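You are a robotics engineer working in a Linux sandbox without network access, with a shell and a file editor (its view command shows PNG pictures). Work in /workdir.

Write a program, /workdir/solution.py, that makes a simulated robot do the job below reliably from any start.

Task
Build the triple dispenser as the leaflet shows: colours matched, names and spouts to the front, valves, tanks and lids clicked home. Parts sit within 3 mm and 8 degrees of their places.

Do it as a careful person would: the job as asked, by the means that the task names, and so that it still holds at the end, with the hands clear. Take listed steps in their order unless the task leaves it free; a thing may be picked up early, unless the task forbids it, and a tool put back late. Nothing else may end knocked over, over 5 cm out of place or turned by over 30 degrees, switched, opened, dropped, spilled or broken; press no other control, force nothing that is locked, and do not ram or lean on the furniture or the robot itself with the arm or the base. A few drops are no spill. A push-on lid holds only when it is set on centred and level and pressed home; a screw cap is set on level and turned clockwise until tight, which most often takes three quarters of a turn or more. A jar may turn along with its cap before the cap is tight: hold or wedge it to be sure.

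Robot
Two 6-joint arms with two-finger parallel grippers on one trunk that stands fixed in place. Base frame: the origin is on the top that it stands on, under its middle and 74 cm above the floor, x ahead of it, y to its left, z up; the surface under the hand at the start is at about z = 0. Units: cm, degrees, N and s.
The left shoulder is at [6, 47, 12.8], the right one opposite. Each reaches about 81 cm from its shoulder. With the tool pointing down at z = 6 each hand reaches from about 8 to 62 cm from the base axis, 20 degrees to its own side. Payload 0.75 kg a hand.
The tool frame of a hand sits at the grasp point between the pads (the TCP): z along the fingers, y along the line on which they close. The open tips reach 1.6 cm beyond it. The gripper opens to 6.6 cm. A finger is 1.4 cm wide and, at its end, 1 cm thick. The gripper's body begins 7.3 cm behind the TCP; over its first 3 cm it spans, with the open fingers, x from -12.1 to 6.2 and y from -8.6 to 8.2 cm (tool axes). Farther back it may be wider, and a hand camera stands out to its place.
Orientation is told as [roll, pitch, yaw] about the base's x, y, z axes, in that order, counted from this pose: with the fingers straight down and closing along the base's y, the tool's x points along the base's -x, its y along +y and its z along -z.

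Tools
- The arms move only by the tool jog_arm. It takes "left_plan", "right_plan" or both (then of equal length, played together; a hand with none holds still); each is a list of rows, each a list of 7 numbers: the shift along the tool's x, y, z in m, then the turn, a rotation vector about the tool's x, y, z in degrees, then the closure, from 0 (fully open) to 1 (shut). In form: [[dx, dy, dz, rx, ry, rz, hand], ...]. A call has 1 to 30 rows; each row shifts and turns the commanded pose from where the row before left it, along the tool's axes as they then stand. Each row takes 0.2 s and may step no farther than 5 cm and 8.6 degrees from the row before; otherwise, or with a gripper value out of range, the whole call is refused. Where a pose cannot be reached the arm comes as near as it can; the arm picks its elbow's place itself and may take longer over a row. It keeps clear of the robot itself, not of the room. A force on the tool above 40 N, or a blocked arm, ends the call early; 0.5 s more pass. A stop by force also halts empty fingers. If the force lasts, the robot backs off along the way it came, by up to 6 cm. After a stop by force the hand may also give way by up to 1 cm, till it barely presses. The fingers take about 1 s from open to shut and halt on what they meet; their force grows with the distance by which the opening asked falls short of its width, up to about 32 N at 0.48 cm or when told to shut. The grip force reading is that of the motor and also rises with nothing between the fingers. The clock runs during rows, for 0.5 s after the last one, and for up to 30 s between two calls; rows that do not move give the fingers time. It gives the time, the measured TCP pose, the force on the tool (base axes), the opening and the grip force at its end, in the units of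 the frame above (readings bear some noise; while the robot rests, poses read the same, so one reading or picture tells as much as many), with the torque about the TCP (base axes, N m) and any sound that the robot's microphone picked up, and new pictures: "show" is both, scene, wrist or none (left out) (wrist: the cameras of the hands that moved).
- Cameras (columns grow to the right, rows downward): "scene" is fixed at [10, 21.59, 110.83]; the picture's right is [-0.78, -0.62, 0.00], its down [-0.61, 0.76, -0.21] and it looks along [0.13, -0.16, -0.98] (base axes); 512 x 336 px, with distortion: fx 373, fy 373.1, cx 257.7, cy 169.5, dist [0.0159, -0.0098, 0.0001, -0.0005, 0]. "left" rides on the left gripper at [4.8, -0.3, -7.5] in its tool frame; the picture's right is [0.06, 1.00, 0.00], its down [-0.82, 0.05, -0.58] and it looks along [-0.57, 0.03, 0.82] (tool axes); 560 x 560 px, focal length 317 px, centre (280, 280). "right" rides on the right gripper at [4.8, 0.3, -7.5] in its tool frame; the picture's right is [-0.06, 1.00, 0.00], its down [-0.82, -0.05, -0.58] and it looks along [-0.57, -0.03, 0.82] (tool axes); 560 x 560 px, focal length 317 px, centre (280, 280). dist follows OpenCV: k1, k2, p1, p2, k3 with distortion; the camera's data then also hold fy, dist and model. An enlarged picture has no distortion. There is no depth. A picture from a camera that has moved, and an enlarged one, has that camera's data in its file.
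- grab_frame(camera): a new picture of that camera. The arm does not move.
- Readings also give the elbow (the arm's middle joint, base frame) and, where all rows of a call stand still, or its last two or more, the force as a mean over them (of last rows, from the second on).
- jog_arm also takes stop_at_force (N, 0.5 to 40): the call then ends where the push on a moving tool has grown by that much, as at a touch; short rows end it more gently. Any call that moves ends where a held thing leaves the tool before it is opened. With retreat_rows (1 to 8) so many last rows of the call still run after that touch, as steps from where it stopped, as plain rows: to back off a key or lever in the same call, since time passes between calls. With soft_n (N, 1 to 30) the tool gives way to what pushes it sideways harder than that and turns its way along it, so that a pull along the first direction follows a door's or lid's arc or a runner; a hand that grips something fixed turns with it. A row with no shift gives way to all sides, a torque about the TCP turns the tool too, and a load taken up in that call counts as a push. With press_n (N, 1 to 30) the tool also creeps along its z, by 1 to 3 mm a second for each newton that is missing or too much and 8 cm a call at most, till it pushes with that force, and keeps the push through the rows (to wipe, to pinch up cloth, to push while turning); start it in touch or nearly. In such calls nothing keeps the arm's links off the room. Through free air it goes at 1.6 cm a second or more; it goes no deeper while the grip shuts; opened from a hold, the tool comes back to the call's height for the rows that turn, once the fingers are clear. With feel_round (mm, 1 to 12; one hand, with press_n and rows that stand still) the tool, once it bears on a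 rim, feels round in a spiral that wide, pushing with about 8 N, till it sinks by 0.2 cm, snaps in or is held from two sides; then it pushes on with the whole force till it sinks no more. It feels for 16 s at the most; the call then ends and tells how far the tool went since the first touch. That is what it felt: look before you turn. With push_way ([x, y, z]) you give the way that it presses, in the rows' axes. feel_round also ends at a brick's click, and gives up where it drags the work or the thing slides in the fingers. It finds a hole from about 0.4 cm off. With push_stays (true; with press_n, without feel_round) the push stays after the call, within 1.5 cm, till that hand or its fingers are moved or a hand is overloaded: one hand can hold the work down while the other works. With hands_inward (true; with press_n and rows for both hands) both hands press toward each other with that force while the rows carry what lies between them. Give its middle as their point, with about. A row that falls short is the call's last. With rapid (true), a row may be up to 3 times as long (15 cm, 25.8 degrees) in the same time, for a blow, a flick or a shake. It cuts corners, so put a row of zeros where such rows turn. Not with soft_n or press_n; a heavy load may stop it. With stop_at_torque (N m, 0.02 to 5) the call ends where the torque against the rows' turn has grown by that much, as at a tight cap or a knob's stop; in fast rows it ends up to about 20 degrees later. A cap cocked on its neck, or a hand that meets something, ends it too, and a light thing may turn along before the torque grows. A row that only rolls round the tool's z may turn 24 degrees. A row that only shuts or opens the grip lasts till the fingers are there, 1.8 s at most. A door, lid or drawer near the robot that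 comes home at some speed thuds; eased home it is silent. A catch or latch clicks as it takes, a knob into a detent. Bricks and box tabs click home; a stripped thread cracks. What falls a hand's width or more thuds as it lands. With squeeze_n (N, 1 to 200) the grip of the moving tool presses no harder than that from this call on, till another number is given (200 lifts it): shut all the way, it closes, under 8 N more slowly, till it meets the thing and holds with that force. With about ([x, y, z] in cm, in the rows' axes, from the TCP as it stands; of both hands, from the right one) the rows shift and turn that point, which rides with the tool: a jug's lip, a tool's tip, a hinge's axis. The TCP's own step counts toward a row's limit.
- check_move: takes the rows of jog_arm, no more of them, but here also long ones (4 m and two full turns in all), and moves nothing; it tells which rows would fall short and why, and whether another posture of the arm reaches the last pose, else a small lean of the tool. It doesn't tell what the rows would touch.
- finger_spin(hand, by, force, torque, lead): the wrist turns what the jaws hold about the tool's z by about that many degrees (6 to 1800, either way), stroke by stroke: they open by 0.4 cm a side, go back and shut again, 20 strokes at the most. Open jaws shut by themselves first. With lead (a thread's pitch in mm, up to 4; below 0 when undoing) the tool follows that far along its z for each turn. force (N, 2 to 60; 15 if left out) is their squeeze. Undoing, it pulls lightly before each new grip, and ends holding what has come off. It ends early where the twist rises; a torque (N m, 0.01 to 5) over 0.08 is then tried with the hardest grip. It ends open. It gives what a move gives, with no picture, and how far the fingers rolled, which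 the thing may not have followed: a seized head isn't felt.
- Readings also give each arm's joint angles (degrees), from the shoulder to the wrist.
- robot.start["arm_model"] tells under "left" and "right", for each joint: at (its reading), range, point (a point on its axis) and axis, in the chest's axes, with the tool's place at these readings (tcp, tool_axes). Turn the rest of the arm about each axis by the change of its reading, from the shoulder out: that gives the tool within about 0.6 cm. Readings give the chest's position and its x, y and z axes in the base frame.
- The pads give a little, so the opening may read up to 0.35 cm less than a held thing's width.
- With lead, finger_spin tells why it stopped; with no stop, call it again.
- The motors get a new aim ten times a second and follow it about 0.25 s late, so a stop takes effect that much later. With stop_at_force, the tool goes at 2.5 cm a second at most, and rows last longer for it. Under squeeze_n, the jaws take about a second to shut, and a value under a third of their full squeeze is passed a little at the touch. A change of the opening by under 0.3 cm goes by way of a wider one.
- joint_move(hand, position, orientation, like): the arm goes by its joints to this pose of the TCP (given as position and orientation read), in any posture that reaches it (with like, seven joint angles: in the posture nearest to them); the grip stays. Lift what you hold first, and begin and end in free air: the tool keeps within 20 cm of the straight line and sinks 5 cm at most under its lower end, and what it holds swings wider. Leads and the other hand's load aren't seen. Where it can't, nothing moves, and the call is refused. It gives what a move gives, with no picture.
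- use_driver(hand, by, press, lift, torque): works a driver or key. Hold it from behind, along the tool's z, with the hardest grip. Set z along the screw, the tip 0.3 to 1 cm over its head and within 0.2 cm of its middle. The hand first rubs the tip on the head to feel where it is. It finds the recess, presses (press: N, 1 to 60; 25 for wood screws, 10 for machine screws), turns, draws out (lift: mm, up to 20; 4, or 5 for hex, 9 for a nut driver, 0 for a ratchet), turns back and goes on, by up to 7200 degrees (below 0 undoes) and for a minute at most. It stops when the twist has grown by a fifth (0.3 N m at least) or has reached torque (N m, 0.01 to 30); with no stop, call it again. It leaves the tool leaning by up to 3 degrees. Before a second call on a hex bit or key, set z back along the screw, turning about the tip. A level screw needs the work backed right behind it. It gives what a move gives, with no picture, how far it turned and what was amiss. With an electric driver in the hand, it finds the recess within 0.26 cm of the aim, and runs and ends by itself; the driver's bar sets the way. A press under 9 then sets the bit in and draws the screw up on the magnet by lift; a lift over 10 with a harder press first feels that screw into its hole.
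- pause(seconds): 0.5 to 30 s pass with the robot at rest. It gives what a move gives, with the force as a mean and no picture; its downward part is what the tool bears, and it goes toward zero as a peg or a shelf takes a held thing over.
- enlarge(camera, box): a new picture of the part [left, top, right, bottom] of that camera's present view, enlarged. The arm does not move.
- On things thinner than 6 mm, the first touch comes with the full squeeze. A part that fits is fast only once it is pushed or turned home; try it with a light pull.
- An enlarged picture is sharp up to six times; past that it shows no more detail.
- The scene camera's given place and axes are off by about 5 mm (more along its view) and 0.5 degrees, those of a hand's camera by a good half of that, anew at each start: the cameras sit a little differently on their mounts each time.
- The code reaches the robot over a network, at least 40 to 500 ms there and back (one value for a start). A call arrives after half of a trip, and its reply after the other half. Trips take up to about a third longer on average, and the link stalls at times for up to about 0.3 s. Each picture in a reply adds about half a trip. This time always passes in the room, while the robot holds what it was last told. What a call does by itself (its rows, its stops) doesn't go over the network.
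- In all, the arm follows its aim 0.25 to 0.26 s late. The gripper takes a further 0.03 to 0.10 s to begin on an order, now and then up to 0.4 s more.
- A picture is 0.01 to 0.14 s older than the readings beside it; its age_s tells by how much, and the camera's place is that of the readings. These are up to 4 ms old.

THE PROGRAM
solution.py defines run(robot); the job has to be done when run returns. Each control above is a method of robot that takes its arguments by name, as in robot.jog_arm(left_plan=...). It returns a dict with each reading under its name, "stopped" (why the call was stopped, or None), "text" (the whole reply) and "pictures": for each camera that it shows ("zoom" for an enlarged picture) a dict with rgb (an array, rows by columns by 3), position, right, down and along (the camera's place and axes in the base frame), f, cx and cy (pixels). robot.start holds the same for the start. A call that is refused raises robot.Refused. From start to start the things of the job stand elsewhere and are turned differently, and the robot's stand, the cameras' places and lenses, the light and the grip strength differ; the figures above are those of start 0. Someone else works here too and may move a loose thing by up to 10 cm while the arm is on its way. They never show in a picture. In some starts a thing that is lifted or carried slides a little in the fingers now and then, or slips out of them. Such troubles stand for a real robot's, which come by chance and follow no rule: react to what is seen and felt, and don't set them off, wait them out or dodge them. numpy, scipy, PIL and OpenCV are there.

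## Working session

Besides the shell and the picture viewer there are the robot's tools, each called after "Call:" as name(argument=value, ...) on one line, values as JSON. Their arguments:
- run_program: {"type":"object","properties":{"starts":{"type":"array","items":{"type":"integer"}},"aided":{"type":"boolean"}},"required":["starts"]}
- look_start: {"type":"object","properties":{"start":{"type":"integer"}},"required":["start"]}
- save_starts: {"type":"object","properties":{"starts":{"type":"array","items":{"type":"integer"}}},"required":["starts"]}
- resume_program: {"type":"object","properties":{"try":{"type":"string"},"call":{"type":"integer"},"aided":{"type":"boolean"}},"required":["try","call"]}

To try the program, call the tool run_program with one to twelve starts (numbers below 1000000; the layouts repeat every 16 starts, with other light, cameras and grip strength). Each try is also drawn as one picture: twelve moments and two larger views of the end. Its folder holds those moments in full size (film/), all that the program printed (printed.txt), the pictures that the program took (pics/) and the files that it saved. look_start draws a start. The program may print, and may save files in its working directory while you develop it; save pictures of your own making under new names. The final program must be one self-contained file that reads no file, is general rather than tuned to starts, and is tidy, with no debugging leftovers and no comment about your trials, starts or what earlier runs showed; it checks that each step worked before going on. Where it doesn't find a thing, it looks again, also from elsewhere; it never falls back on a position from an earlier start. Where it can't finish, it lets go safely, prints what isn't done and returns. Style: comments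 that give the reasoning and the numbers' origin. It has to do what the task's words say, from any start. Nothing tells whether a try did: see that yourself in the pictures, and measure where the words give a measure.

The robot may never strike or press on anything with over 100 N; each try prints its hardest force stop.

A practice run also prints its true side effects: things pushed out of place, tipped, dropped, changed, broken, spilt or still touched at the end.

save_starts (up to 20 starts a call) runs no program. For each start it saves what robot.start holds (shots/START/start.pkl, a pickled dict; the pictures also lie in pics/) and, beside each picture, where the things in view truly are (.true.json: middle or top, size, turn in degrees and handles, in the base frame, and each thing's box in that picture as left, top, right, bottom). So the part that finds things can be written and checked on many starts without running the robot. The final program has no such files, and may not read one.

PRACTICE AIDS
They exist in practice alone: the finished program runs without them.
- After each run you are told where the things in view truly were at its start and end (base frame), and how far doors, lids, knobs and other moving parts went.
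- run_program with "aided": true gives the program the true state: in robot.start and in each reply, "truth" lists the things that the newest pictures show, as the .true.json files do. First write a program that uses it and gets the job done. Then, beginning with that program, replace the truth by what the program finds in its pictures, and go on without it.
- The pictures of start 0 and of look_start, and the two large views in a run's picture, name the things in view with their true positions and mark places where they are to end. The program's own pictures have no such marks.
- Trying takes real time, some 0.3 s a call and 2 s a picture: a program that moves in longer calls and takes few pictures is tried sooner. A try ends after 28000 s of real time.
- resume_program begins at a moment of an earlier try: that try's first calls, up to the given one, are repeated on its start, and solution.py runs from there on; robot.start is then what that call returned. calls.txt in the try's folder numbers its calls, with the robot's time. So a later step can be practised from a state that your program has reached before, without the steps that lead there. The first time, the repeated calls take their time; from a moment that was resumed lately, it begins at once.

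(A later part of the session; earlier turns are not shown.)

```bash
cd /workdir && cat src/90_build.py src/99_run.py
```

```text
# ---------------------------------------------------------------------------
# The job.
# ---------------------------------------------------------------------------

class Job(Hands):
    def __init__(self, robot):
        super().__init__(robot)
        self.last_place = None      # where the part last handled came from, or fell
        self.doubts = {}            # parts whose catches may not hold, ranked from the likeliest
        self.pops = self.ear.listen("pop")
        self.unheard = 0            # catches that proved fast without a sound
        self.askew = []             # fitted parts that do not look right

    def look_round(self):
        self.find_leaflet(self.find_dispenser())
        for side in SHOULDERS:
            self.calibrate_arm(side)
            self.survey(side)

    def open_columns(self, kind):
        return [column for column in self.columns
                if not any(part.kind == kind and part.column == column for part in self.fitted)]

    def candidates(self, kind, column):
        """The loose parts that may go to this place."""
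        parts = [part for part in self.loose if part.kind == kind and part.colour == PLAIN.get(kind, column)]
        return parts[:len(self.open_columns(kind)) if kind in PLAIN else 1]

    def search(self, kind):
        """Looks for missing parts: round where one was last, and then over the whole table."""
        def found():
            columns = self.open_columns(kind)
            parts = {part for column in columns for part in self.candidates(kind, column)}
            return sum(part.evidence > 15 for part in parts) >= len(columns)

        for yaws in ((-30, 0, 30), (150, 180, 210), (60, 90, 120), (240, 270, 300)):
            if not found() and self.last_place is not None:
                eye = self.look_at(self.last_place, 30, SHOULDERS, yaws)
                if eye:
                    self.notice(eye)
        for side in sorted(SHOULDERS, key=lambda side: side in self.parked):
            if not found():
                self.survey(side)

    def find_front(self, part):
        """A plate's name shows only from the side, a valve's spout also from above."""
        tried = []

        def dislike(camera):
            way = camera[:3, 3] - part.middle()
            way /= norm(way)
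            shallow = 20 * max(0, 0.55 - abs(way @ part.pose[:3, 0])) if part.kind == "plate" else 0
            return shallow + 5 * any(angle_between(way, other) < 20 for other in tried)

        while not part.front_known:
            eye = len(tried) < 4 and self.look_at(part.middle(), 21, SHOULDERS, tilts=(0, -20, 20, -35, 35), dislike=dislike)
            if not eye:
                raise Trouble(f"the front of the {part} is not to be seen")
            tried.append(eye.arm.camera()[:3, 3] - part.middle())
            self.notice(eye)
            if not part.front_known:
                self.measure(eye, part, 0.7)
                eye.read_front(part, self.things(but=part))

    def choose(self, kind):
        """The part and column to do next, with the direct move and a rough cost of going by the table instead."""
        columns, options = self.open_columns(kind), {}
        for column in columns:
            goal = self.calibration.base() @ self.seat(kind, column)
            for part in self.candidates(kind, column):
                self.find_front(part)
                room = self.room(but=part)
                move = best_move(room, part, part.pose, goal)
                relay = np.inf
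                if move.cost > RELAY and (part.relays < 2 or not move.side):
                    relay = RELAY + sum(best_move(room, part, pose, pose).cost for pose in (part.pose, goal)) / 2
                options[part, column] = min(move.cost, relay + 1, 99), move, relay
        if not options:
            raise Trouble(f"no {kind} is to be seen")
        parts = list(dict.fromkeys(part for part, _ in options))
        pairs = min(([pair for pair in zip(parts, order) if pair in options] for order in itertools.permutations(columns)),
                    key=lambda pairs: sum(options[pair][0] - 1000 for pair in pairs))
        # Keeping to one hand saves parking it.
        pair = min(pairs, key=lambda pair: options[pair][0] + 3 * (options[pair][1].side in self.parked))
        return *pair, *options[pair][1:]

    def carry(self, part, move, column=None):
        """Makes a move: into a column, or else to a place on the table."""
        self.last_place = part.middle()
        place = inv(self.calibration.base()) @ move.goal
        try:
            self.pick(part, move)
            if column:
                self.insert(move.side, column, self.seat(part.kind, column) @ turn(z=heading(place)))
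            else:
                part.relays += 1
                self.set_down(move.side, move.goal)
        except Trouble:
            part.failures[move.side, move.tilt] += part in self.loose or part is self.held
            self.recover(move.side)
            raise

    def recover(self, side):
        """Frees a hand after a trouble: a part that it still holds is stood on the table."""
        arm = self.arms[side]
        if self.held:
            arm.send(arm.still(3))
            if arm.opening > 0.3:
                return self.put_aside(side)
            self.last_place, self.held = arm.pose()[:3, 3] * (1, 1, 0), None
        arm.grip(6.6)
        if arm.pose()[2, 3] < CRUISE:
            arm.rise(HOVER + 2)

    def put_aside(self, side):
        """Stands the held part on a free spot near where it came from. If that
        fails three times, it is lowered until it bears on whatever is below."""
        arm, part, room = self.arms[side], self.held, self.room()
        spots = (shift(*self.last_place[:2]) @ turn(z=bearing) @ shift(x=distance) @ turn(z=yaw)
                 for distance in range(0, 25, 4) for bearing in range(0, 360, 45 if distance else 360) for yaw in range(0, 360, 45))
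        tried = []
        for spot in spots:
            tool = spot @ inv(part.pose)
            if (len(tried) < 3 and all(norm(spot[:2, 3] - other) > 3 for other in tried)
                    and room.distance(apply(spot, part.corners)) > 0.8
                    and station_cost(room, side, tool, gape(part, inv(part.pose)), 4) + self.guard(side, tool) < 4):
                tried.append(spot[:2, 3])
                try:
                    return self.set_down(side, spot)
                except Trouble as trouble:
                    print(f"Trying another spot: {trouble}.")
        foot = part.pose[:3, 3]
        arm.lower(shift(z=-apply(arm.pose(), foot)[2]) @ arm.pose(), foot, -0.5, 1.2)
        self.let_go(side, arm.pose() @ part.pose, self.sightings)

    def advance(self, kind):
        """Makes one move towards having all three parts of a kind in place."""
        self.search(kind)
        part, column, move, relay_cost = self.choose(kind)
        if relay_cost < move.cost:
            room = self.room(but=part)
            relay = best_relay(room, room, part, self.calibration.base() @ self.seat(kind, column))
            if relay.cost < move.cost:
                return self.carry(part, relay)
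        if not move.side:
            return self.make_room(part)
        snapped = self.ear.listen()
        self.carry(part, move, column)
        if SEATS[kind].clicks and not snapped():
            self.doubts[part] = 0
            self.secure(column)
        if not (SEATS[kind].clicks and snapped()):
            self.settle(part)
        self.secure(column)

    def goal_for(self, part):
        """Roughly where a part is to go; one that fits any column stands for the middle one."""
        column = min(self.columns, key=lambda column: abs(self.columns[column])) if part.kind in PLAIN else part.colour
        return self.calibration.base() @ self.seat(part.kind, column)

    def make_room(self, part):
        """Stands a neighbour elsewhere that keeps the hand from a part."""
        def distance(other):
            return norm((other.middle() - part.middle())[:2]) - other.corners[:, 2].max() / 2

        keep_free = Thing("space", None, part.pose, [Solid(lathe((6, 0), (6, 0.6), n=12))])
        for other in sorted((other for other in self.loose if other is not part and other.relays < 3), key=distance):
            if distance(other) < 10:
                move = best_relay(self.room(but=other), self.room(but=other, more=[keep_free]), other, self.goal_for(other))
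                if move.side:
                    return self.carry(other, move)
        # Perhaps it was seen amiss; it will be looked for afresh.
        self.last_place = part.middle()
        self.forget(part)
        raise Trouble(f"no hand can bring the {part} to its place")

    def settle(self, part):
        """Checks a part that has not clicked, if need be from a second place, and taps it if it has not dropped home."""
        eye = self.eyes[min(SHOULDERS, key=lambda side: side in self.parked)]
        place = apply(self.calibration.base(), part.pose[:3, 3])
        off = self.seated(eye, part)
        if off is None or off > 1:
            first = eye.arm.camera()[:3, 3]
            eye = self.look_at(place, 20, [eye.arm.side], dislike=lambda camera: 3 * (norm(camera[:3, 3] - first) < 10)) or eye
            off = self.seated(eye, part)
        if off is not None and off > 1:
            off = self.seated(self.press_top(part, (4,)), part)
        if off is None:
            self.fitted.remove(part)
            self.doubts.pop(part, None)
            self.last_place = place
            raise Trouble(f"the {part} has not stayed in its place")
        if off > 1:
            self.askew.append(part)

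    def clicks_owed(self):
        """How many of the catches that ought to hold by now are not known to."""
        sounds = self.ear.sounds
        return sum(SEATS[part.kind].clicks for part in self.fitted) + sounds.count("pop") - sounds.count("snap") - self.unheard

    def secure(self, column):
        """Presses parts home until no click is owed. A pop does not tell which catch let go. A valve's does so
        most easily, as it has the whole column for a lever; a second pop is most likely the tank's above it."""
        for _ in range(12):
            for part in self.fitted if self.pops() else ():
                ranks = {"valve": 1, "tank": 3, "lid": 4} if part.column == column else {"valve": 2 if self.pops() == 1 else 5}
                if part.kind in ranks:
                    self.doubts[part] = min(ranks[part.kind], self.doubts.get(part, np.inf))
            self.pops = self.ear.listen("pop")
            if self.clicks_owed() <= 0 or not self.doubts:
                # What stays silent under a full push was fast already; the microphone may miss a click.
                self.doubts, self.unheard = {}, self.unheard + self.clicks_owed()
                return
            part = min(self.doubts, key=self.doubts.get)
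            column = part.column
            try:
                self.press_home(part)
                part.failures.clear()
                del self.doubts[part]
            except Trouble as trouble:
                print(f"Going on: {trouble}.")
                self.doubts[part] += 1.5
                for side in set(SHOULDERS) - self.parked:
                    self.recover(side)

    def clear_the_way(self):
        """Strainers and lids close to the base are harder to reach once the tanks stand; those are moved first."""
        towers = self.dispenser([Thing(kind, column, self.seat(kind, column))
                                 for kind in ("tank", "lid") for column in self.columns], base=False)
        for part in [part for part in self.loose if part.kind in ("strainer", "lid")]:
            room, later = self.room(but=part), self.room(but=part, more=towers)
            if best_move(later, part, part.pose, part.pose).cost > best_move(room, part, part.pose, part.pose).cost + RELAY:
                # The goal is taken high, clear of the towers, which only stand for what is to come.
                move = best_relay(room, later, part, shift(z=4) @ self.goal_for(part))
                if move.side:
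                    self.carry(part, move)

    def persist(self, action, done, tries):
        """Repeats an action until it is done, or has met with so many troubles."""
        while not done():
            try:
                action()
            except Trouble as trouble:
                tries -= 1
                if not tries or self.held:
                    raise
                print(f"Trying again: {trouble}.")

    def build(self):
        self.look_round()
        for kind in STEPS:
            if kind == "tank":
                try:
                    self.clear_the_way()
                except Trouble as trouble:
                    print(f"Going on: {trouble}.")
            self.persist(lambda: self.advance(kind), lambda: not self.open_columns(kind), 8)
        self.secure(None)

    def finish(self):
        """Lets go, takes both hands away and tells what is not done."""
        for side in set(SHOULDERS) - self.parked:
            try:
                self.recover(side)
                self.park(side)
            except Trouble as trouble:
                print(f"The {side} hand stays where it is: {trouble}.")
        undone = [f"{column} {kind}" for kind in STEPS for column in self.open_columns(kind)]
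        undone += [f"{part.column} {part.kind} (askew)" for part in self.askew]
        if self.clicks_owed() > 0:
            undone.append(f"{self.clicks_owed()} of the catches")
        print("Not done: " + ", ".join(undone) + "." if undone or not self.columns else "The dispenser is built.")


def run(robot):
    job = Job(robot)
    try:
        job.build()
    except (Trouble, robot.Refused) as trouble:
        print(f"Giving up: {trouble}.")
    job.finish()
```

```bash
cd /workdir && cat src/10_geom.py src/20_models.py src/30_vision.py
```

```text
import collections
import functools
import itertools
import re

import cv2
import numpy as np
from scipy.optimize import lsq_linear
from scipy.spatial import ConvexHull
from scipy.spatial.transform import Rotation

# ---------------------------------------------------------------------------
# Geometry. Lengths are in cm, angles in degrees, poses are 4 x 4 matrices.
# A twist is a small change of pose: three shifts and a rotation vector.
# ---------------------------------------------------------------------------

norm = np.linalg.norm


def rot(vector):
    return cv2.Rodrigues(np.radians(np.asarray(vector, float)))[0]


def rotvec(pose):
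    return Rotation.from_matrix(pose[:3, :3]).as_rotvec(degrees=True)


def frame(position=(0, 0, 0), rotation=np.eye(3)):
    pose = np.eye(4)
    pose[:3, :3], pose[:3, 3] = rotation, position
    return pose


def shift(x=0.0, y=0.0, z=0.0):
    return frame((x, y, z))


def turn(x=0.0, y=0.0, z=0.0):
    return frame(rotation=rot((x, y, z)))


def inv(pose):
    return frame(-pose[:3, :3].T @ pose[:3, 3], pose[:3, :3].T)


def apply(pose, points):
    return np.asarray(points, float) @ pose[:3, :3].T + pose[:3, 3]


def twist(x):
    return frame(x[:3], rot(x[3:]))


def untwist(pose):
    return np.r_[pose[:3, 3], rotvec(pose)]


def adjoint(pose):
    """Carries a twist given in the axes of `pose` into the axes of its parent."""
    R, p = pose[:3, :3], pose[:3, 3]
    return np.block([[R, np.radians(np.cross(p, R.T).T)], [np.zeros((3, 3)), R]])


def spread(*sigmas):
    return np.diag(np.square(sigmas, dtype=float))


def heading(pose):
    return np.degrees(np.arctan2(pose[1, 0], pose[0, 0]))


def angle_between(a, b):
    return np.degrees(np.arctan2(norm(np.cross(a, b)), np.dot(a, b)))


def swing(a, b):
    """The smallest rotation that takes the direction a to the direction b."""
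    axis = np.cross(a, b)
    return rot(axis / (norm(axis) + 1e-12) * angle_between(a, b))


# ---------------------------------------------------------------------------
# Shapes. Every thing is a list of convex solids, so that its outline in a
# picture is the hull of the projected corners.
# ---------------------------------------------------------------------------

class Solid:
    """A convex solid. `colour` names what sets its outline off from the
    background (None: it only hides other things). A `hole` is an opening in a
    face of that colour."""

    def __init__(self, corners, colour=None, hole=False):
        self.corners, self.colour, self.hole = np.asarray(corners, float), colour, hole
        self.planes = np.unique(np.round(ConvexHull(self.corners).equations, 5), axis=0)


def box(xs, ys, zs, radius=0.0):
    """The corners of a box between these bounds, its edges rounded by `radius`."""
    bounds = np.array([xs, ys, zs], float)
    middle, half = bounds.mean(1), np.ptp(bounds, axis=1) / 2
    signs = np.array(list(itertools.product((-1, 1), repeat=3)))
    ways = np.r_[np.eye(3), (1 - np.eye(3)) / 2 ** 0.5] if radius else np.zeros((1, 3))
    return np.concatenate([middle + signs * (half - radius + radius * way) for way in ways])


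def lathe(*rings, n=40):
    """The corners of a round body with these (radius, height) rings."""
    a = np.arange(n) * 2 * np.pi / n
    return np.concatenate([np.c_[r * np.cos(a), r * np.sin(a), np.full(n, z)] for r, z in rings])


def both(half):
    return -half, half


# The dispenser's own axes start on the table under the middle valve socket,
# with x to its back and y to its left. Its sizes come from close pictures.
COLOURS = ("blue", "green", "orange")
PITCH = 8.5        # from column to column
FLOOR = 0.6        # height of the floor of a name plate's slot
DECK = 2.8         # height of the floor of a valve's socket
SLOT_X = -9.2      # the row of slots lies this far before the sockets
SLOT_RIM, SOCKET_RIM = 0.8, 0.6      # the rims' heights


def socket(x, y, z, inner, height, colour):
    """A rim round an opening of these half sizes: 0.3 thick, with a chamfer of 0.12 inside."""
    a, b = inner
    section = (0, 0), (0, height - 0.12), (0.12, height), (0.3, height), (0.3, 0)
    bars = [[(s * (a + out), end, up) for out, up in section for end in both(b + 0.3)] for s in (-1, 1)]
    bars += [[(end, s * (b + out), up) for out, up in section for end in both(a + 0.3)] for s in (-1, 1)]
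    return [Solid(np.add(bar, (x, y, z)), colour) for bar in bars]


def base_solids(columns):
    solids = [Solid(box(both(2.9), both(12.5), (0, DECK - 0.02))), Solid(box((-10.8, 2.9), both(12.5), (0, FLOOR - 0.02)))]
    for colour, y in columns.items():
        solids += socket(0, y, DECK, (2.35, 2.35), SOCKET_RIM, colour)
        solids += socket(SLOT_X, y, FLOOR, (0.75, 2.75), SLOT_RIM, colour)
    return solids


# A part's axes start in the middle of its underside, its front towards -x.
@functools.cache
def part_solids(kind, colour):
    if kind == "plate":
        return [Solid(box(both(0.7), both(2.7), (0, 2.4), 0.15), colour)]
    if kind == "valve":
        return [Solid(box(both(2.3), both(2.3), (0, 3.6), 0.2), colour),
                Solid(lathe((0.7, 3.6), (0.7, 5.08), (0.58, 5.2), n=20), "white"),
                Solid(box((-2.9, -2.3), both(1.5), (2.0, 3.3))),
                Solid(box((-4.9, -2.3), both(0.35), (0.5, 1.9)))]
    if kind == "seal":
        return [Solid(lathe((1.3, 0), (1.3, 0.9)), "black")]
    if kind == "tank":
        return [Solid(lathe((2.4, 0), (2.4, 8.0)), colour)]
    if kind == "strainer":
        return [Solid(lathe((2.35, 2.89), (2.24, 3.0)), "white"),
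                Solid(lathe((1.89, 3.0), (1.89, 3.01)), "white", hole=True),
                Solid(lathe((2.34, 1.8), (2.34, 2.87))),
                Solid(lathe((1.85, 0), (2.1, 0.8), (2.1, 1.8)))]
    return [Solid(lathe((2.7, 0), (2.7, 2.25), (2.55, 2.4)), colour)]


def finger_solids(opening, margin=0.0):
    """Both fingers in the tool's axes, each a wedge with a bulge at its root.
    A section is (half width, inner face, outer face, z); the wedge's last
    3 cm are exact enough to tell where a hand camera sits."""
    wedge = [(0.515, 0.12, 0.315, 2.06), (1.34, 0.25, 1.5, -1.5)]
    shank = [(1.34, 0.25, 1.5, -1.5), (2.2, 0.35, 2.5, -4.3), (2.1, 0.6, 2.9, -7.0)]
    bulge = [(2.1, 0.3, 2.1, -3.0), (3.0, 0.4, 2.7, -3.9), (3.1, 0.4, 3.0, -4.7), (2.6, 0.5, 3.0, -5.6)]
    solids = []
    for sections, colour in ((wedge, "black"), (shank, None), (bulge, None)):
        corners = np.array([(s * (x + margin), opening / 2 + y, z + margin)
                            for x, inner, outer, z in sections
                            for y in (inner - margin, outer + margin) for s in (-1, 1)])
        solids += [Solid(corners * (1, side, 1), colour) for side in (-1, 1)]
    return solids


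def leaflet_solids():
    """An A3 sheet folded like a tent, with its axes in the middle of its lower edge."""
    return [Solid([(x, y, z) for x, z in ((0, 0), (15.2, 26.3), (16, 0)) for y in both(21)])]


def robot_solids():
    """The camera pole and the arms' feet."""
    solids = [Solid(lathe((6, 0), (6, 4), (3.5, 8), (3.5, 50), n=12))]
    for y in both(47):
        solids += [Solid(lathe(*rings, n=12) + (6, y, 0)) for rings in (((11.5, 0), (11.5, 1.5)), ((8, 0), (7, 18)))]
    return solids


class Thing:
    """A part or a piece of the surroundings, and where it is."""

    def __init__(self, kind, colour, pose, solids=None):
        self.kind, self.colour, self.pose = kind, colour, pose
        self.solids = solids or part_solids(kind, colour)
        self.corners = np.concatenate([solid.corners for solid in self.solids])
        self.front_known = kind not in ("plate", "valve")
        self.evidence = 0.0                       # how surely it was seen
        self.failures = collections.Counter()     # of each (hand, tilt) that it was taken with
        self.relays = 0
        self.column = None                        # where it is fitted

    def __str__(self):
        return f"{self.colour} {self.kind}" if self.colour in COLOURS else self.kind

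    def middle(self):
        corners = self.solids[0].corners
        return apply(self.pose, (corners.min(0) + corners.max(0)) / 2)

    def shift_to(self, pose):
        """Takes on a better pose, upright and with its front the way that it was known."""
        step = {"plate": 180, "valve": 90}.get(self.kind)
        change = (heading(pose) - heading(self.pose) + step / 2) % step - step / 2 if step else 0
        self.pose = shift(*pose[:3, 3]) @ turn(z=heading(self.pose) + change)


# ---------------------------------------------------------------------------
# Vision. A thing's pose is found by moving its model until the model's
# outline lies on the edges of the right colour in the picture.
# ---------------------------------------------------------------------------

def table_colour(pixels):
    """The commonest tint among the lighter pixels: that of the bare table."""
    light = pixels.sum(1)
    pixels = pixels[light >= 0.75 * np.percentile(light, 75)] + 1.0
    tint = np.log(pixels[:, [0, 2]] / pixels[:, [1]])
    middle = np.median(tint, 0)
    for radius in (0.15, 0.08, 0.05, 0.05):
        distance = norm(tint - middle, axis=1)
        near = distance <= max(radius, distance.min())
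        middle = np.median(tint[near], 0)
    return np.median(pixels[near], 0)


def likeness(pixels, colour):
    """How much pixels (divided by the table's colour) look like this colour:
    about 0 for the table and 1 for a solid part. Black and white are told by
    ratios of brightness, so that a shadow does not weaken their edges."""
    red, green, blue = np.moveaxis(pixels, -1, 0)
    mean = (red + green + blue) / 3
    if colour == "black":
        return -np.log(mean + 0.06) / 1.2
    if colour == "white":
        return np.log(np.minimum(np.minimum(red, green), blue) + 0.15) / 0.45
    warm = (red - blue) * 0.707 / (mean + 0.08)
    leafy = (2 * green - red - blue) * 0.408 / (mean + 0.08)
    if colour == "orange":
        return np.clip(warm / 0.6, -0.05, 1.3)
    if colour == "green":
        return np.clip(leafy / 0.42, -0.05, 1.3)
    return np.clip((-warm - 0.1 - np.maximum(leafy, 0)) / 0.62, -0.05, 1.3)


class View:
    """One picture. Its methods take points and poses in the camera's axes."""

    def __init__(self, picture, white):
        self.image = (picture["rgb"] / white).astype(np.float32)
        self.size = np.array(self.image.shape[1::-1])
        self.f = picture["f"]
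        self.centre = np.array([picture["cx"], picture["cy"]]) - 0.5

    def pixels(self, points):
        return self.centre + self.f * points[..., :2] / np.maximum(points[..., 2:], 0.3)

    def rays(self, pixels):
        return np.concatenate([(pixels - self.centre) / self.f, np.ones(pixels.shape[:-1] + (1,))], -1)

    def inside(self, pixels, border=4):
        return ((pixels > border) & (pixels < self.size - 1 - border)).all(-1)

    def sample(self, pixels):
        flat = pixels.reshape(len(pixels), -1, 2).astype(np.float32)
        values = cv2.remap(self.image, flat[..., 0], flat[..., 1], cv2.INTER_LINEAR,
                           borderMode=cv2.BORDER_REPLICATE)
        return values.reshape(pixels.shape[:-1] + (3,))

    def cast(self, scene, pixels):
        """Which of the scene's (solid, pose) each pixel shows (-1: none), and at what depth."""
        rays, depth, which = self.rays(pixels), np.full(len(pixels), np.inf), np.full(len(pixels), -1)
        for index, (solid, pose) in enumerate(scene):
            corners = apply(pose, solid.corners)
            if corners[:, 2].max() < 0.3:
                continue
            hull = self.pixels(corners)
            near = np.flatnonzero(((pixels > hull.min(0)) & (pixels < hull.max(0))).all(1))
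            if len(near):
                normals = solid.planes[:, :3] @ pose[:3, :3].T
                slope = rays[near] @ normals.T + 1e-12
                reach = (normals @ pose[:3, 3] - solid.planes[:, 3]) / slope
                enter = np.where(slope < 0, reach, 0).max(1)
                leave = np.where(slope > 0, reach, np.inf).min(1)
                hit = (enter < leave) & (enter < depth[near])
                depth[near[hit]], which[near[hit]] = enter[hit], index
        return which, depth

    def mask(self, scene, grow=0):
        mask = np.zeros(self.image.shape[:2], np.uint8)
        for solid, pose in scene:
            corners = apply(pose, solid.corners)
            if corners[:, 2].min() > 0.3:
                hull = cv2.convexHull(np.round(self.pixels(corners) * 8).astype(np.int32))
                cv2.fillConvexPoly(mask, hull, 1, shift=3)
        return (cv2.dilate(mask, np.ones((2 * grow + 1,) * 2, np.uint8)) if grow else mask) > 0

    def coverage(self, solid, pose, others):
        """The share of a solid's visible face that shows its colour; 1 if too little is visible to tell."""
        pixels = np.argwhere(self.mask([(solid, pose)]))[::5, ::-1].astype(float)
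        pixels = pixels[self.cast([(solid, pose)] + others, pixels)[0] == 0]
        return (likeness(self.sample(pixels[:, None]), solid.colour) > 0.3).mean() if len(pixels) > 60 else 1.0

    def align(self, solids, pose, others, reach):
        """Slides a model up to `reach` pixels to where its colours stand out
        most from what surrounds it. Gives the new pose and that contrast."""
        drawn = self.mask([(solid, pose) for solid in solids if solid.colour])
        if not drawn.any():
            return pose, 0.0
        x, y, width, height = cv2.boundingRect(drawn.astype(np.uint8))
        room = reach + 6
        window = np.s_[max(y - room, 0):y + height + room, max(x - room, 0):x + width + room]
        free, total = ~self.mask(others)[window], 0.0
        for colour in {solid.colour for solid in solids} - {None}:
            shape = self.mask([(solid, pose) for solid in solids if solid.colour == colour and not solid.hole])
            shape = (shape & ~self.mask([(solid, pose) for solid in solids if solid.hole]))[window].astype(np.float32)
            pattern = shape - cv2.GaussianBlur(shape, (0, 0), 3)
            like = likeness(self.image[window], colour).clip(0, 1.3)
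            detail = cv2.copyMakeBorder((like - cv2.GaussianBlur(like, (0, 0), 8)) * free, *[reach] * 4, cv2.BORDER_CONSTANT)
            total = total + cv2.matchTemplate(detail, pattern, cv2.TM_CCORR) / (np.abs(pattern).sum() + 30)
        _, contrast, _, place = cv2.minMaxLoc(total)
        middle = np.array([x + width / 2, y + height / 2])
        return frame(rotation=swing(self.rays(middle), self.rays(middle + place - reach))) @ pose, contrast

    def outline(self, solid, pose, step):
        """Points every `step` pixels round a solid's outline: in its own axes,
        in the picture, and the outward directions there."""
        corners = apply(pose, solid.corners)
        if corners[:, 2].min() < 1:
            return np.zeros((0, 3)), np.zeros((0, 2)), np.zeros((0, 2))
        flat = self.pixels(corners)
        a = cv2.convexHull(flat.astype(np.float32), returnPoints=False)[:, 0]
        b = np.roll(a, -1)
        sides = flat[b] - flat[a]
        lengths = norm(sides, axis=1) + 1e-9
        ends = np.r_[0, np.cumsum(lengths)]
        along = np.arange(step / 2, ends[-1], step)
        k = np.searchsorted(ends, along) - 1
        a, b, share = a[k], b[k], ((along - ends[k]) / lengths[k])[:, None]
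        pixels = flat[a] + share * sides[k]
        normals = sides[k, ::-1] * (1, -1) / lengths[k, None]
        normals *= np.sign(((pixels - flat.mean(0)) * normals).sum(1))[:, None]
        share = share * corners[a, 2:] / (share * corners[a, 2:] + (1 - share) * corners[b, 2:])
        return solid.corners[a] * (1 - share) + solid.corners[b] * share, pixels, normals

    def edges(self, pixels, normals, colour, reach):
        """Looks up to `reach` pixels along each normal for the step out of this
        colour. Gives the edge's offset and its strength."""
        steps = np.arange(-reach - 4, reach + 4.1, 0.5)
        sideways = np.array([-1.5, 0, 1.5])[:, None] * (normals[:, ::-1] * (1, -1))[:, None, None]
        line = self.sample(pixels[:, None, None] + steps[:, None, None] * normals[:, None, None] + sideways).mean(2)
        # A face seen at a glancing angle mirrors the room and keeps only a quarter
        # of its colour. Levelling off the scale makes its outer edge the strongest.
        like = likeness(line, colour)
        total = np.cumsum(0.55 * np.tanh(like / 0.3) if colour in COLOURS else like, 1)
        k, rows = np.arange(8, len(steps) - 8), np.arange(len(pixels))
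        strength = (total[:, k - 1] - total[:, k - 6] - total[:, k + 5] + total[:, k]) / 5
        best = np.argmax(np.minimum(strength, 0.4 + 0.3 * strength) * (1 - 0.5 * (steps[k] / reach) ** 2), 1)
        # The share of each pixel that has the inner colour places the edge to a fraction of a pixel.
        around = line[rows[:, None], k[best, None] + np.arange(-7, 8)]
        inner, outer = around[:, 1:4].mean(1), around[:, -4:-1].mean(1)
        contrast = inner - outer
        share = np.einsum("nkc,nc->nk", around[:, 3:-3] - outer[:, None], contrast)
        share = np.clip(share / ((contrast ** 2).sum(1, keepdims=True) + 1e-9), 0, 1)
        return steps[k[best]] + (share.sum(1) - 4.5) / 2, strength[rows, best]


class Fit:
    """A model fitted to a view.

    `pose` and `cov` say where the solids are expected in the camera's axes and
    how surely (as a twist in the solids' own axes); `others` are the (solid,
    pose) that may hide them. Afterwards `pose` and `cov` include what the
    picture shows, `seen` counts the outline points that ought to be visible
    and `support` is the share of them that lie on an edge."""

    # Neighbouring edge points share their errors, so each counts as worse than it is.
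    EDGE_SIGMA = 1.3
    WEAKEST_EDGE = 0.14

    def __init__(self, view, solids, pose, cov, others=(), reaches=(14, 8, 4, 3), step=5):
        self.view, self.solids, self.others, self.step = view, solids, list(others), step
        prior, change = np.linalg.inv(cov), np.zeros(6)
        self.pose, self.information = pose, np.zeros((6, 6))
        # An enlarged picture also enlarges what the model has wrong.
        scale = float(np.clip(view.f / 450, 1, 2))
        sigma = self.EDGE_SIGMA * scale
        for reach in np.round(np.multiply(reaches, scale)):
            points, targets, normals = self.measure(reach)
            for width in (reach, 0.6 * reach, 0.35 * reach, 0.35 * reach):
                error, slopes = self.errors(points, targets, normals)
                weights = 1 / (1 + (error / width) ** 2) ** 2 / max(sigma, 0.35 * reach) ** 2
                self.information = slopes.T @ (slopes * weights[:, None])
                change -= np.linalg.solve(self.information + prior, slopes.T @ (weights * error) + prior @ change)
                self.pose = pose @ twist(change)
        self.on_edge = np.abs(self.errors(points, targets, normals)[0]) < sigma
        self.targets = targets
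        self.cov = np.linalg.inv(self.information + prior)
        self.change = change
        self.surprise = float(np.sqrt(change @ prior @ change))
        self.hits = int(self.on_edge.sum())
        self.support = self.hits / max(self.seen, 1)

    def measure(self, reach):
        view = self.view
        drawn = [(k, s) for k, s in enumerate(self.solids) if s.colour]
        outlines = [view.outline(solid, self.pose, self.step) for _, solid in drawn]
        owner = np.concatenate([np.full(len(o[0]), k) for (k, _), o in zip(drawn, outlines)]).astype(int)
        points, pixels, normals = (np.concatenate(column) for column in zip(*outlines))
        scene = [(solid, self.pose) for solid in self.solids] + self.others
        colours = np.array([solid.colour or "" for solid, _ in scene] + [""])
        colour, hole = colours[owner], np.array([s.hole for s in self.solids])[owner]
        # A point counts if nothing lies before it, and its own colour does not go on beyond it.
        own = len(self.solids)
        within = view.cast(scene, pixels - 0.7 * normals)[0]
        beyond, behind = view.cast(scene, pixels + 3 * normals)
        depth = apply(self.pose, points)[:, 2]
        open_beyond = (colours[beyond] != colour) & ((beyond < own) | (behind > depth - 0.6))
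        visible = (within < own) & (colours[within] == colour) & (hole | open_beyond) & view.inside(pixels)
        self.seen = int(visible.sum())
        normals = np.where(hole[:, None], -normals, normals)
        found, offsets = np.zeros(len(points), bool), np.zeros(len(points))
        for name in set(colour[visible]):
            k = np.flatnonzero(visible & (colour == name))
            offsets[k], strength = view.edges(pixels[k], normals[k], name, reach)
            found[k] = strength > self.WEAKEST_EDGE
        # An edge that borders on something nearer is that thing's edge.
        targets = pixels + offsets[:, None] * normals
        found[found] = view.cast(self.others, (targets + 2 * normals)[found])[1] > depth[found] - 0.6
        return points[found], targets[found], normals[found]

    def errors(self, points, targets, normals):
        """The points' distances from their edges, and how these change with a twist."""
        seen = apply(self.pose, points)
        depth = np.maximum(seen[:, 2:], 0.3)
        slope = np.c_[normals, -(normals * seen[:, :2]).sum(1, keepdims=True) / depth] * self.view.f / depth
        slope = slope @ self.pose[:3, :3]
        error = ((self.view.pixels(seen) - targets) * normals).sum(1)
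        return error, np.c_[slope, np.radians(np.cross(points, slope))]
```

```bash
cd /workdir && cat src/40_arm.py
```

```text
# ---------------------------------------------------------------------------
# The arms. Joints: waist, shoulder, elbow, forearm roll, wrist pitch, tool
# roll. Link lengths and ranges are those of robot.start["arm_model"].
# ---------------------------------------------------------------------------

SHOULDERS = {"left": np.array([6.0, 47.0, 12.8]), "right": np.array([6.0, -47.0, 12.8])}
UPPER_ARM, FOREARM, HAND = np.array([6.0, 0.0, 30.0]), 30.0, 19.97
JOINT_AXES = (2, 1, 1, 2, 1, 2)
DOWN = frame(rotation=np.diag([-1.0, 1.0, -1.0]))    # the tool at roll = pitch = yaw = 0


class Trouble(Exception):
    """A step did not go as meant, and may be tried again."""


def links(q, side):
    """The frame of each joint after it has turned, and last the tool's."""
    pose, frames = frame(SHOULDERS[side]), []
    offsets = (0, 0, 0), (0, 0, 0), UPPER_ARM, (0, 0, FOREARM), (0, 0, 0), (0, 0, 0)
    for angle, axis, offset in zip(q, JOINT_AXES, offsets):
        pose = pose @ frame(offset, rot(np.eye(3)[axis] * angle))
        frames.append(pose)
    return frames + [pose @ shift(z=HAND)]


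def forward(q, side):
    return links(q, side)[-1]


def jacobian(q, side):
    """The tool's twist, in its own axes, for a degree of each joint."""
    *joints, tool = links(q, side)
    return np.array([adjoint(inv(tool) @ joint)[:, 3 + axis] for joint, axis in zip(joints, JOINT_AXES)]).T


def inverse(pose, side):
    """The joint angles for a tool pose, elbow up, or None beyond the reach."""
    x, y, z = pose[:3, 3] - HAND * pose[:3, 2] - SHOULDERS[side]
    upper, span = norm(UPPER_ARM), norm((x, y, z))
    bend = (span ** 2 - upper ** 2 - FOREARM ** 2) / (2 * upper * FOREARM)
    if abs(bend) >= 1:
        return None
    bend, crook = np.arccos(bend), np.arctan2(UPPER_ARM[0], UPPER_ARM[2])
    lean = np.arctan2(np.hypot(x, y), z) - np.arctan2(FOREARM * np.sin(bend), upper + FOREARM * np.cos(bend))
    arm = np.degrees([np.arctan2(y, x), lean - crook, bend + crook])
    rest = (rot((0, 0, arm[0])) @ rot((0, arm[1] + arm[2], 0))).T @ pose[:3, :3]
    return np.r_[arm, np.degrees([np.arctan2(rest[1, 2], rest[0, 2]), np.arccos(np.clip(rest[2, 2], -1, 1)),
                                  np.arctan2(rest[2, 1], -rest[2, 0])])]


def lifted(pose, height, side):
    """The joints that hold the tool this much higher. Where that is out of
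    reach, the hand leans back towards its shoulder just as far as needed."""
    outward = (pose[:3, 3] - SHOULDERS[side]) * (1, 1, 0)
    axis = np.cross(outward, (0, 0, 1)) / norm(outward)
    for lean in range(0, 64, 4):
        q = inverse(frame(pose[:3, 3] + (0, 0, height), rot(axis * lean) @ pose[:3, :3]), side)
        if q is not None and q[2] > 24 and q[4] < 123 and abs(q[5]) < 171:
            return q
    return None


def picture_pose(picture):
    axes = np.c_[picture["right"], picture["down"], picture["along"]]
    return frame(picture["position"], Rotation.from_matrix(axes).as_matrix())


def read_pose(reading, side):
    turned = Rotation.from_euler("xyz", reading[side + "_orientation"], degrees=True)
    return frame(reading[side + "_position"], turned.as_matrix()) @ DOWN


class Calibration:
    """A Kalman filter for what the readings do not tell: the dispenser's place
    (x, y, z, heading) and, for each arm, the offsets of its joints, their
    momentary play and how its camera sits on the hand."""

    BASE = slice(0, 4)
    OFFSETS = {"left": slice(4, 10), "right": slice(22, 28)}
    PLAY = {"left": slice(10, 16), "right": slice(28, 34)}
    MOUNT = {"left": slice(16, 22), "right": slice(34, 40)}
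    PLAY_SIGMA = np.array([0.1, 0.12, 0.12, 0.2, 0.2, 0.2])

    def __init__(self):
        # Most of the 2 to 6 degrees that a hand is off come from its wrist.
        arm = [1.0, 1.0, 1.0, 2.8, 2.0, 2.5, *self.PLAY_SIGMA, 0.25, 0.25, 0.35, 0.3, 0.3, 0.3]
        self.state, self.cov = np.zeros(40), spread(3, 3, 0.2, 3, *arm, *arm)

    def base(self):
        return shift(*self.state[:3]) @ turn(z=self.state[3])

    def offsets(self, side):
        return self.state[self.OFFSETS[side]] + self.state[self.PLAY[side]]

    def moved(self, side, travel):
        """The play of a joint is partly forgotten as the arm moves."""
        keep = np.ones(40)
        keep[self.PLAY[side]] = np.exp(-(np.abs(travel) + 0.3 * np.abs(travel).max()) / 25 - 0.01)
        self.state *= keep
        self.cov *= np.outer(keep, keep)
        self.cov[self.PLAY[side], self.PLAY[side]] += np.diag((1 - keep[self.PLAY[side]] ** 2) * self.PLAY_SIGMA ** 2)

    def update(self, expect, fit, own):
        """Takes in a fit. `expect()` gives the pose that the state predicts for
        it and how that changes with the state; `own` is the covariance of what
        the state does not cover."""
        weight = fit.information @ np.linalg.inv(np.eye(6) + own @ fit.information)
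        before = self.state.copy()
        for _ in range(3):
            pose, slopes = expect()
            gain = self.cov @ slopes.T @ np.linalg.solve(np.eye(6) + weight @ slopes @ self.cov @ slopes.T, weight)
            self.state = before + gain @ (untwist(inv(pose) @ fit.pose) + slopes @ (self.state - before))
        self.cov -= gain @ slopes @ self.cov
        self.cov = (self.cov + self.cov.T) / 2


class Ear:
    """Keeps each "snap" of a catch that takes and each "pop" of one that lets go."""

    def __init__(self):
        self.sounds = []

    def hear(self, reply):
        self.sounds += re.findall("snap|pop", reply.get("heard") or "")

    def listen(self, sound="snap"):
        """A function that tells how often a sound has come since now."""
        start = len(self.sounds)
        return lambda: self.sounds[start:].count(sound)


class Arm:
    """One arm. Poses are true ones, as far as the calibration knows them; `q`
    are the joint angles as read and `command` those that the motors aim at."""

    # Weight keeps each joint this far from its aim, before it is measured.
    SAG = np.array([0.0, -0.45, -0.1, 0.0, 0.0, 0.0])
    # Torque for a degree between aim and joint, in N cm.
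    STIFFNESS = np.array([300.0, 560.0, 470.0, 150.0, 130.0, 40.0])
    # On the way down, friction reads as an upward force of about 3 N that wavers by 1 N; a rise of 2.5 N is a touch.
    DRAG, TOUCH = 3.0, 2.5

    def __init__(self, robot, side, calibration, ear):
        self.robot, self.side, self.calibration, self.ear = robot, side, calibration, ear
        self.q, self.closure = inverse(read_pose(robot.start, side), side), 0.0
        self.take(robot.start)
        self.sag, self.way = self.SAG.copy(), np.zeros(6)
        self.drag = self.DRAG       # as read in the present descent
        self.command = self.q + self.sag
        self.nominal_mount = inv(read_pose(robot.start, side)) @ picture_pose(robot.start["pictures"][side])

    def take(self, reply):
        self.opening = reply[self.side + "_grip_width"]
        self.force = (reply.get(self.side + "_mean force") or reply[self.side + "_contact_force"])[2]
        self.ear.hear(reply)
        self.is_read_at(read_pose(reply, self.side))

    def is_read_at(self, pose):
        q = inverse(pose, self.side)
        self.calibration.moved(self.side, q - self.q)
        self.q = q

    def true_joints(self):
        return self.q + self.calibration.offsets(self.side)

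    def pose(self):
        return forward(self.true_joints(), self.side)

    def mount(self):
        return self.nominal_mount @ twist(self.calibration.state[Calibration.MOUNT[self.side]])

    def camera(self):
        return self.pose() @ self.mount()

    def joints_for(self, pose):
        q = inverse(pose, self.side)
        if q is None:
            raise Trouble(f"the {self.side} hand does not reach that far")
        return q - self.calibration.offsets(self.side)

    def levers(self, point):
        """How a degree of each joint shifts this point of the tool and turns the tool, in the robot's axes."""
        axes = self.pose()[:3, :3]
        return adjoint(frame(-axes @ point, axes)) @ jacobian(self.true_joints(), self.side)

    def band(self, q):
        """How far friction keeps each joint behind its aim; the shoulder's grows with its load."""
        reach = norm((forward(q, self.side)[:3, 3] - SHOULDERS[self.side])[:2])
        return np.array([0.06, 0.35 + 0.0165 * reach, 0.48, 0.14, 0.26, 0.17])

    def steps(self, postures):
        """The rows from each of these postures to the next."""
        poses = [forward(q, self.side) for q in postures]
        changes = [untwist(inv(a) @ b) for a, b in zip(poses, poses[1:])]
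        return [[*(change[:3] / 100).tolist(), *change[3:].tolist(), self.closure] for change in changes]

    def rows(self, commands):
        """Rows that lead the aim through these joint angles, evenly in each
        joint, and at most nine tenths of the longest allowed."""
        rows = []
        for command in commands:
            count = int(np.abs(command - self.command).max() / 10) + 1
            while True:
                more = self.steps(np.linspace(self.command, command, count + 1))
                size = max(max(norm(row[:3]) / 0.045, norm(row[3:6]) / 7.7) for row in more)
                if size <= 1:
                    break
                count = max(count + 1, int(count * size))
            rows, self.command = rows + more, command
        return rows

    def still(self, count):
        return [[0, 0, 0, 0, 0, 0, self.closure]] * count

    def send(self, rows, **options):
        """Plays rows. If they are cut short, the robot aims at where it stands."""
        for first in range(0, len(rows), 30):
            reply = self.robot.jog_arm(**{self.side + "_plan": rows[first:first + 30]}, **options)
            self.take(reply)
            short = re.search("out of reach.*", reply["text"])
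            if reply["stopped"] or short:
                self.command, self.sag, self.way = self.q.copy(), self.SAG.copy(), np.zeros(6)
                raise Trouble(f"the {self.side} arm ended early: {reply['stopped'] or short.group()}")

    def may_go(self, pose):
        """Whether the robot's guard against meeting itself lets the hand come down to a pose."""
        postures = np.linspace(self.command, self.joints_for(shift(z=4) @ pose), 5)
        rows = self.steps([*postures, self.joints_for(pose)])
        return "robot's body" not in self.robot.check_move(**{self.side + "_plan": rows})["text"]

    def follow(self, waypoints):
        """Moves through joint waypoints, leading each joint by its friction."""
        commands, last, start = [], self.q, self.q
        for q in waypoints:
            self.way = np.where(np.abs(q - last) > 0.03, np.sign(q - last), self.way)
            commands.append(q + self.sag + self.way * self.band(q))
            last = q
        self.send(self.rows(commands) + self.still(2))
        if np.abs(last - self.q).max() > 3:
            # That is more than friction or weight can do: the aim is not where it was thought to be.
            self.command = self.command + self.q - last
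        else:
            # A joint that has moved lies at the edge of its band, which shows its sag.
            # The waist bears no weight, so what it is off by is mostly chance.
            self.sag += (np.abs(self.q - start) > 0.12) * (last - self.q) * (0.3, 0.8, 0.8, 0.6, 0.6, 0.6)

    def line(self, goal):
        """Moves the tool straight to a pose, at about 12 cm a second."""
        start = self.pose()
        change = untwist(inv(start) @ goal)
        count = int(max(norm(change[:3]) / 2.5, norm(change[3:]) / 4)) + 1
        self.follow([self.joints_for(start @ twist(change * k / count)) for k in range(1, count + 1)])

    def rise(self, height):
        q = lifted(self.pose(), height, self.side)
        if q is None:
            raise Trouble(f"the {self.side} hand cannot go up")
        self.line(forward(q, self.side))

    def nudge(self, step):
        """Adds a little to the aim. Joints that go on the way they went keep
        their friction, so this is far more exact than a fresh aim would be."""
        self.way = np.where(np.abs(step) > 0.03, np.sign(step), self.way)
        self.send(self.rows([self.command + step]) + self.still(2))

    def slack(self, step):
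        """What a shoulder or elbow that has to turn back for a step needs first to get across its friction."""
        way, lead = np.sign(step) * (np.abs(step) > 0.15) * (0, 1, 1, 0, 0, 0), self.command - self.sag - self.q
        return (way * self.band(self.q) - lead) * (way * lead < 0)

    def error(self, goal, point):
        """The shift of a point of the tool, and the turn, that are missing to a pose."""
        pose = self.pose()
        return np.r_[apply(goal, point) - apply(pose, point), rotvec(goal @ inv(pose))]

    def height(self, goal, point):
        return -self.error(goal, point)[2]

    def sinking(self, point):
        """The joint steps for a centimetre straight down."""
        return np.linalg.lstsq(self.levers(point), (0, 0, -1, 0, 0, 0), rcond=None)[0]

    def steering(self, goal, point, down, gain):
        """The joint steps that lower a point of the tool and make up `gain` of
        what else it is off. Shoulder and elbow stick for long once they turn
        back, so they are only hurried or held back, and the wrist does the rest."""
        plain, weights = down * self.sinking(point), 1 / np.array([0.02, 0.02, 0.2, 0.4, 0.4, 0.3])
        wish = gain * self.error(goal, point) * (1, 1, 0, 0.7, 0.7, 0.7)
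        most = np.r_[0.6 * np.abs(plain[1:3]) + 1e-3, np.full(3, np.inf)]
        return plain + np.r_[0, lsq_linear(self.levers(point)[:, 1:] * weights[:, None], wish * weights, (-most, most)).x]

    def approach(self, goal, point, height):
        """Homes in on a goal while coming down through free air to this height
        over it. Strides of about 0.8 cm are long enough to break every joint loose."""
        self.drag = self.DRAG
        for count in range(10):
            above = self.height(goal, point) - height
            if above < 0.2:
                return
            step = self.steering(goal, point, above / np.ceil(above / 0.95), 0.75)
            step += self.slack(step)
            # The waist sticks and then jumps, so it is only told where it belongs.
            step[0] = self.joints_for(goal)[0] + self.sag[0] - self.command[0]
            self.nudge(step)
            if self.force > self.drag + 3 * self.TOUCH:
                break
            self.drag = max(self.drag, self.force) if count else self.force
        raise Trouble(f"the {self.side} hand met something on its way down")

    def lower(self, goal, point, height, stride, gain=0.0):
        """Goes on down after an approach. Gives False if the tool comes to bear
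        on something, or a catch takes, before it is at this height."""
        snapped = self.ear.listen()
        for _ in range(20):
            before = self.height(goal, point)
            if before < height + 0.08:
                return True
            down = min(stride, before - height)
            self.nudge(self.steering(goal, point, down, gain))
            missed = down - before + self.height(goal, point)
            if snapped():
                break
            if self.force - self.drag > self.TOUCH * (1 if missed > 0.4 * down else 3):
                # While the arm is held up, the soft wrist goes on and pushes sideways; that is taken back.
                self.nudge(-max(missed, 0) * self.sinking(point))
                break
        return False

    def press(self, point, done, most):
        """Pushes straight down at a point of the tool until done(), with up to
        `most` newtons. An aim deep in the work would wind up the wrist and lever
        the column over, so a step is mostly the joints' torques for 1.8 N, and
        only for the rest the little way that a catch gives."""
        step = 0.05 * self.sinking(point) - 1.8 * np.degrees(self.levers(point)[2]) / self.STIFFNESS
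        for _ in range(most):
            if done() or self.force > self.drag + most:
                break
            self.nudge(step)
        return done()

    def tap(self, goal, point, done, forces):
        """Pushes on something about as high as the shoulder until done(), with one of these forces
        after the other. There the shoulder alone moves the tool straight down and up, so no other
        joint drags it sideways. Each push is one call, as the aim drifts between calls."""
        shoulder, lever = np.eye(6)[1], -self.levers(point)[2, 1]
        down, newton = shoulder / lever, shoulder * np.degrees(lever) / self.STIFFNESS
        # With its aim in the middle of its friction, the wrist yields to either side at under 2 N.
        relax = -self.way * self.band(self.q) * (0, 0, 0, 1, 1, 1)
        for count in range(10):
            above = self.height(goal, point) - 0.45
            if above < 0.1 or done() or self.force > self.drag + 3 * self.TOUCH:
                break
            self.nudge(down * min(above, 0.45) + (0 if count else relax + self.slack(shoulder)))
        level = self.command + down * min(self.height(goal, point), 0.55)
        clear = level - 1.5 * down - 2 * self.band(self.q) * shoulder
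        for force in forces:
            push = [] if done() else [level + force * newton - short * down for short in (0.7, 0.5, 0.3, 0.1, 0)]
            self.send(self.rows(push) + self.still(1) + self.rows([clear]) + self.still(2))
            if done():
                break
        self.way = -shoulder

    def grip(self, opening, squeeze=200):
        self.closure = float(np.clip(1 - opening / 6.6, 0, 1))
        self.send(self.still(3), squeeze_n=squeeze)
```

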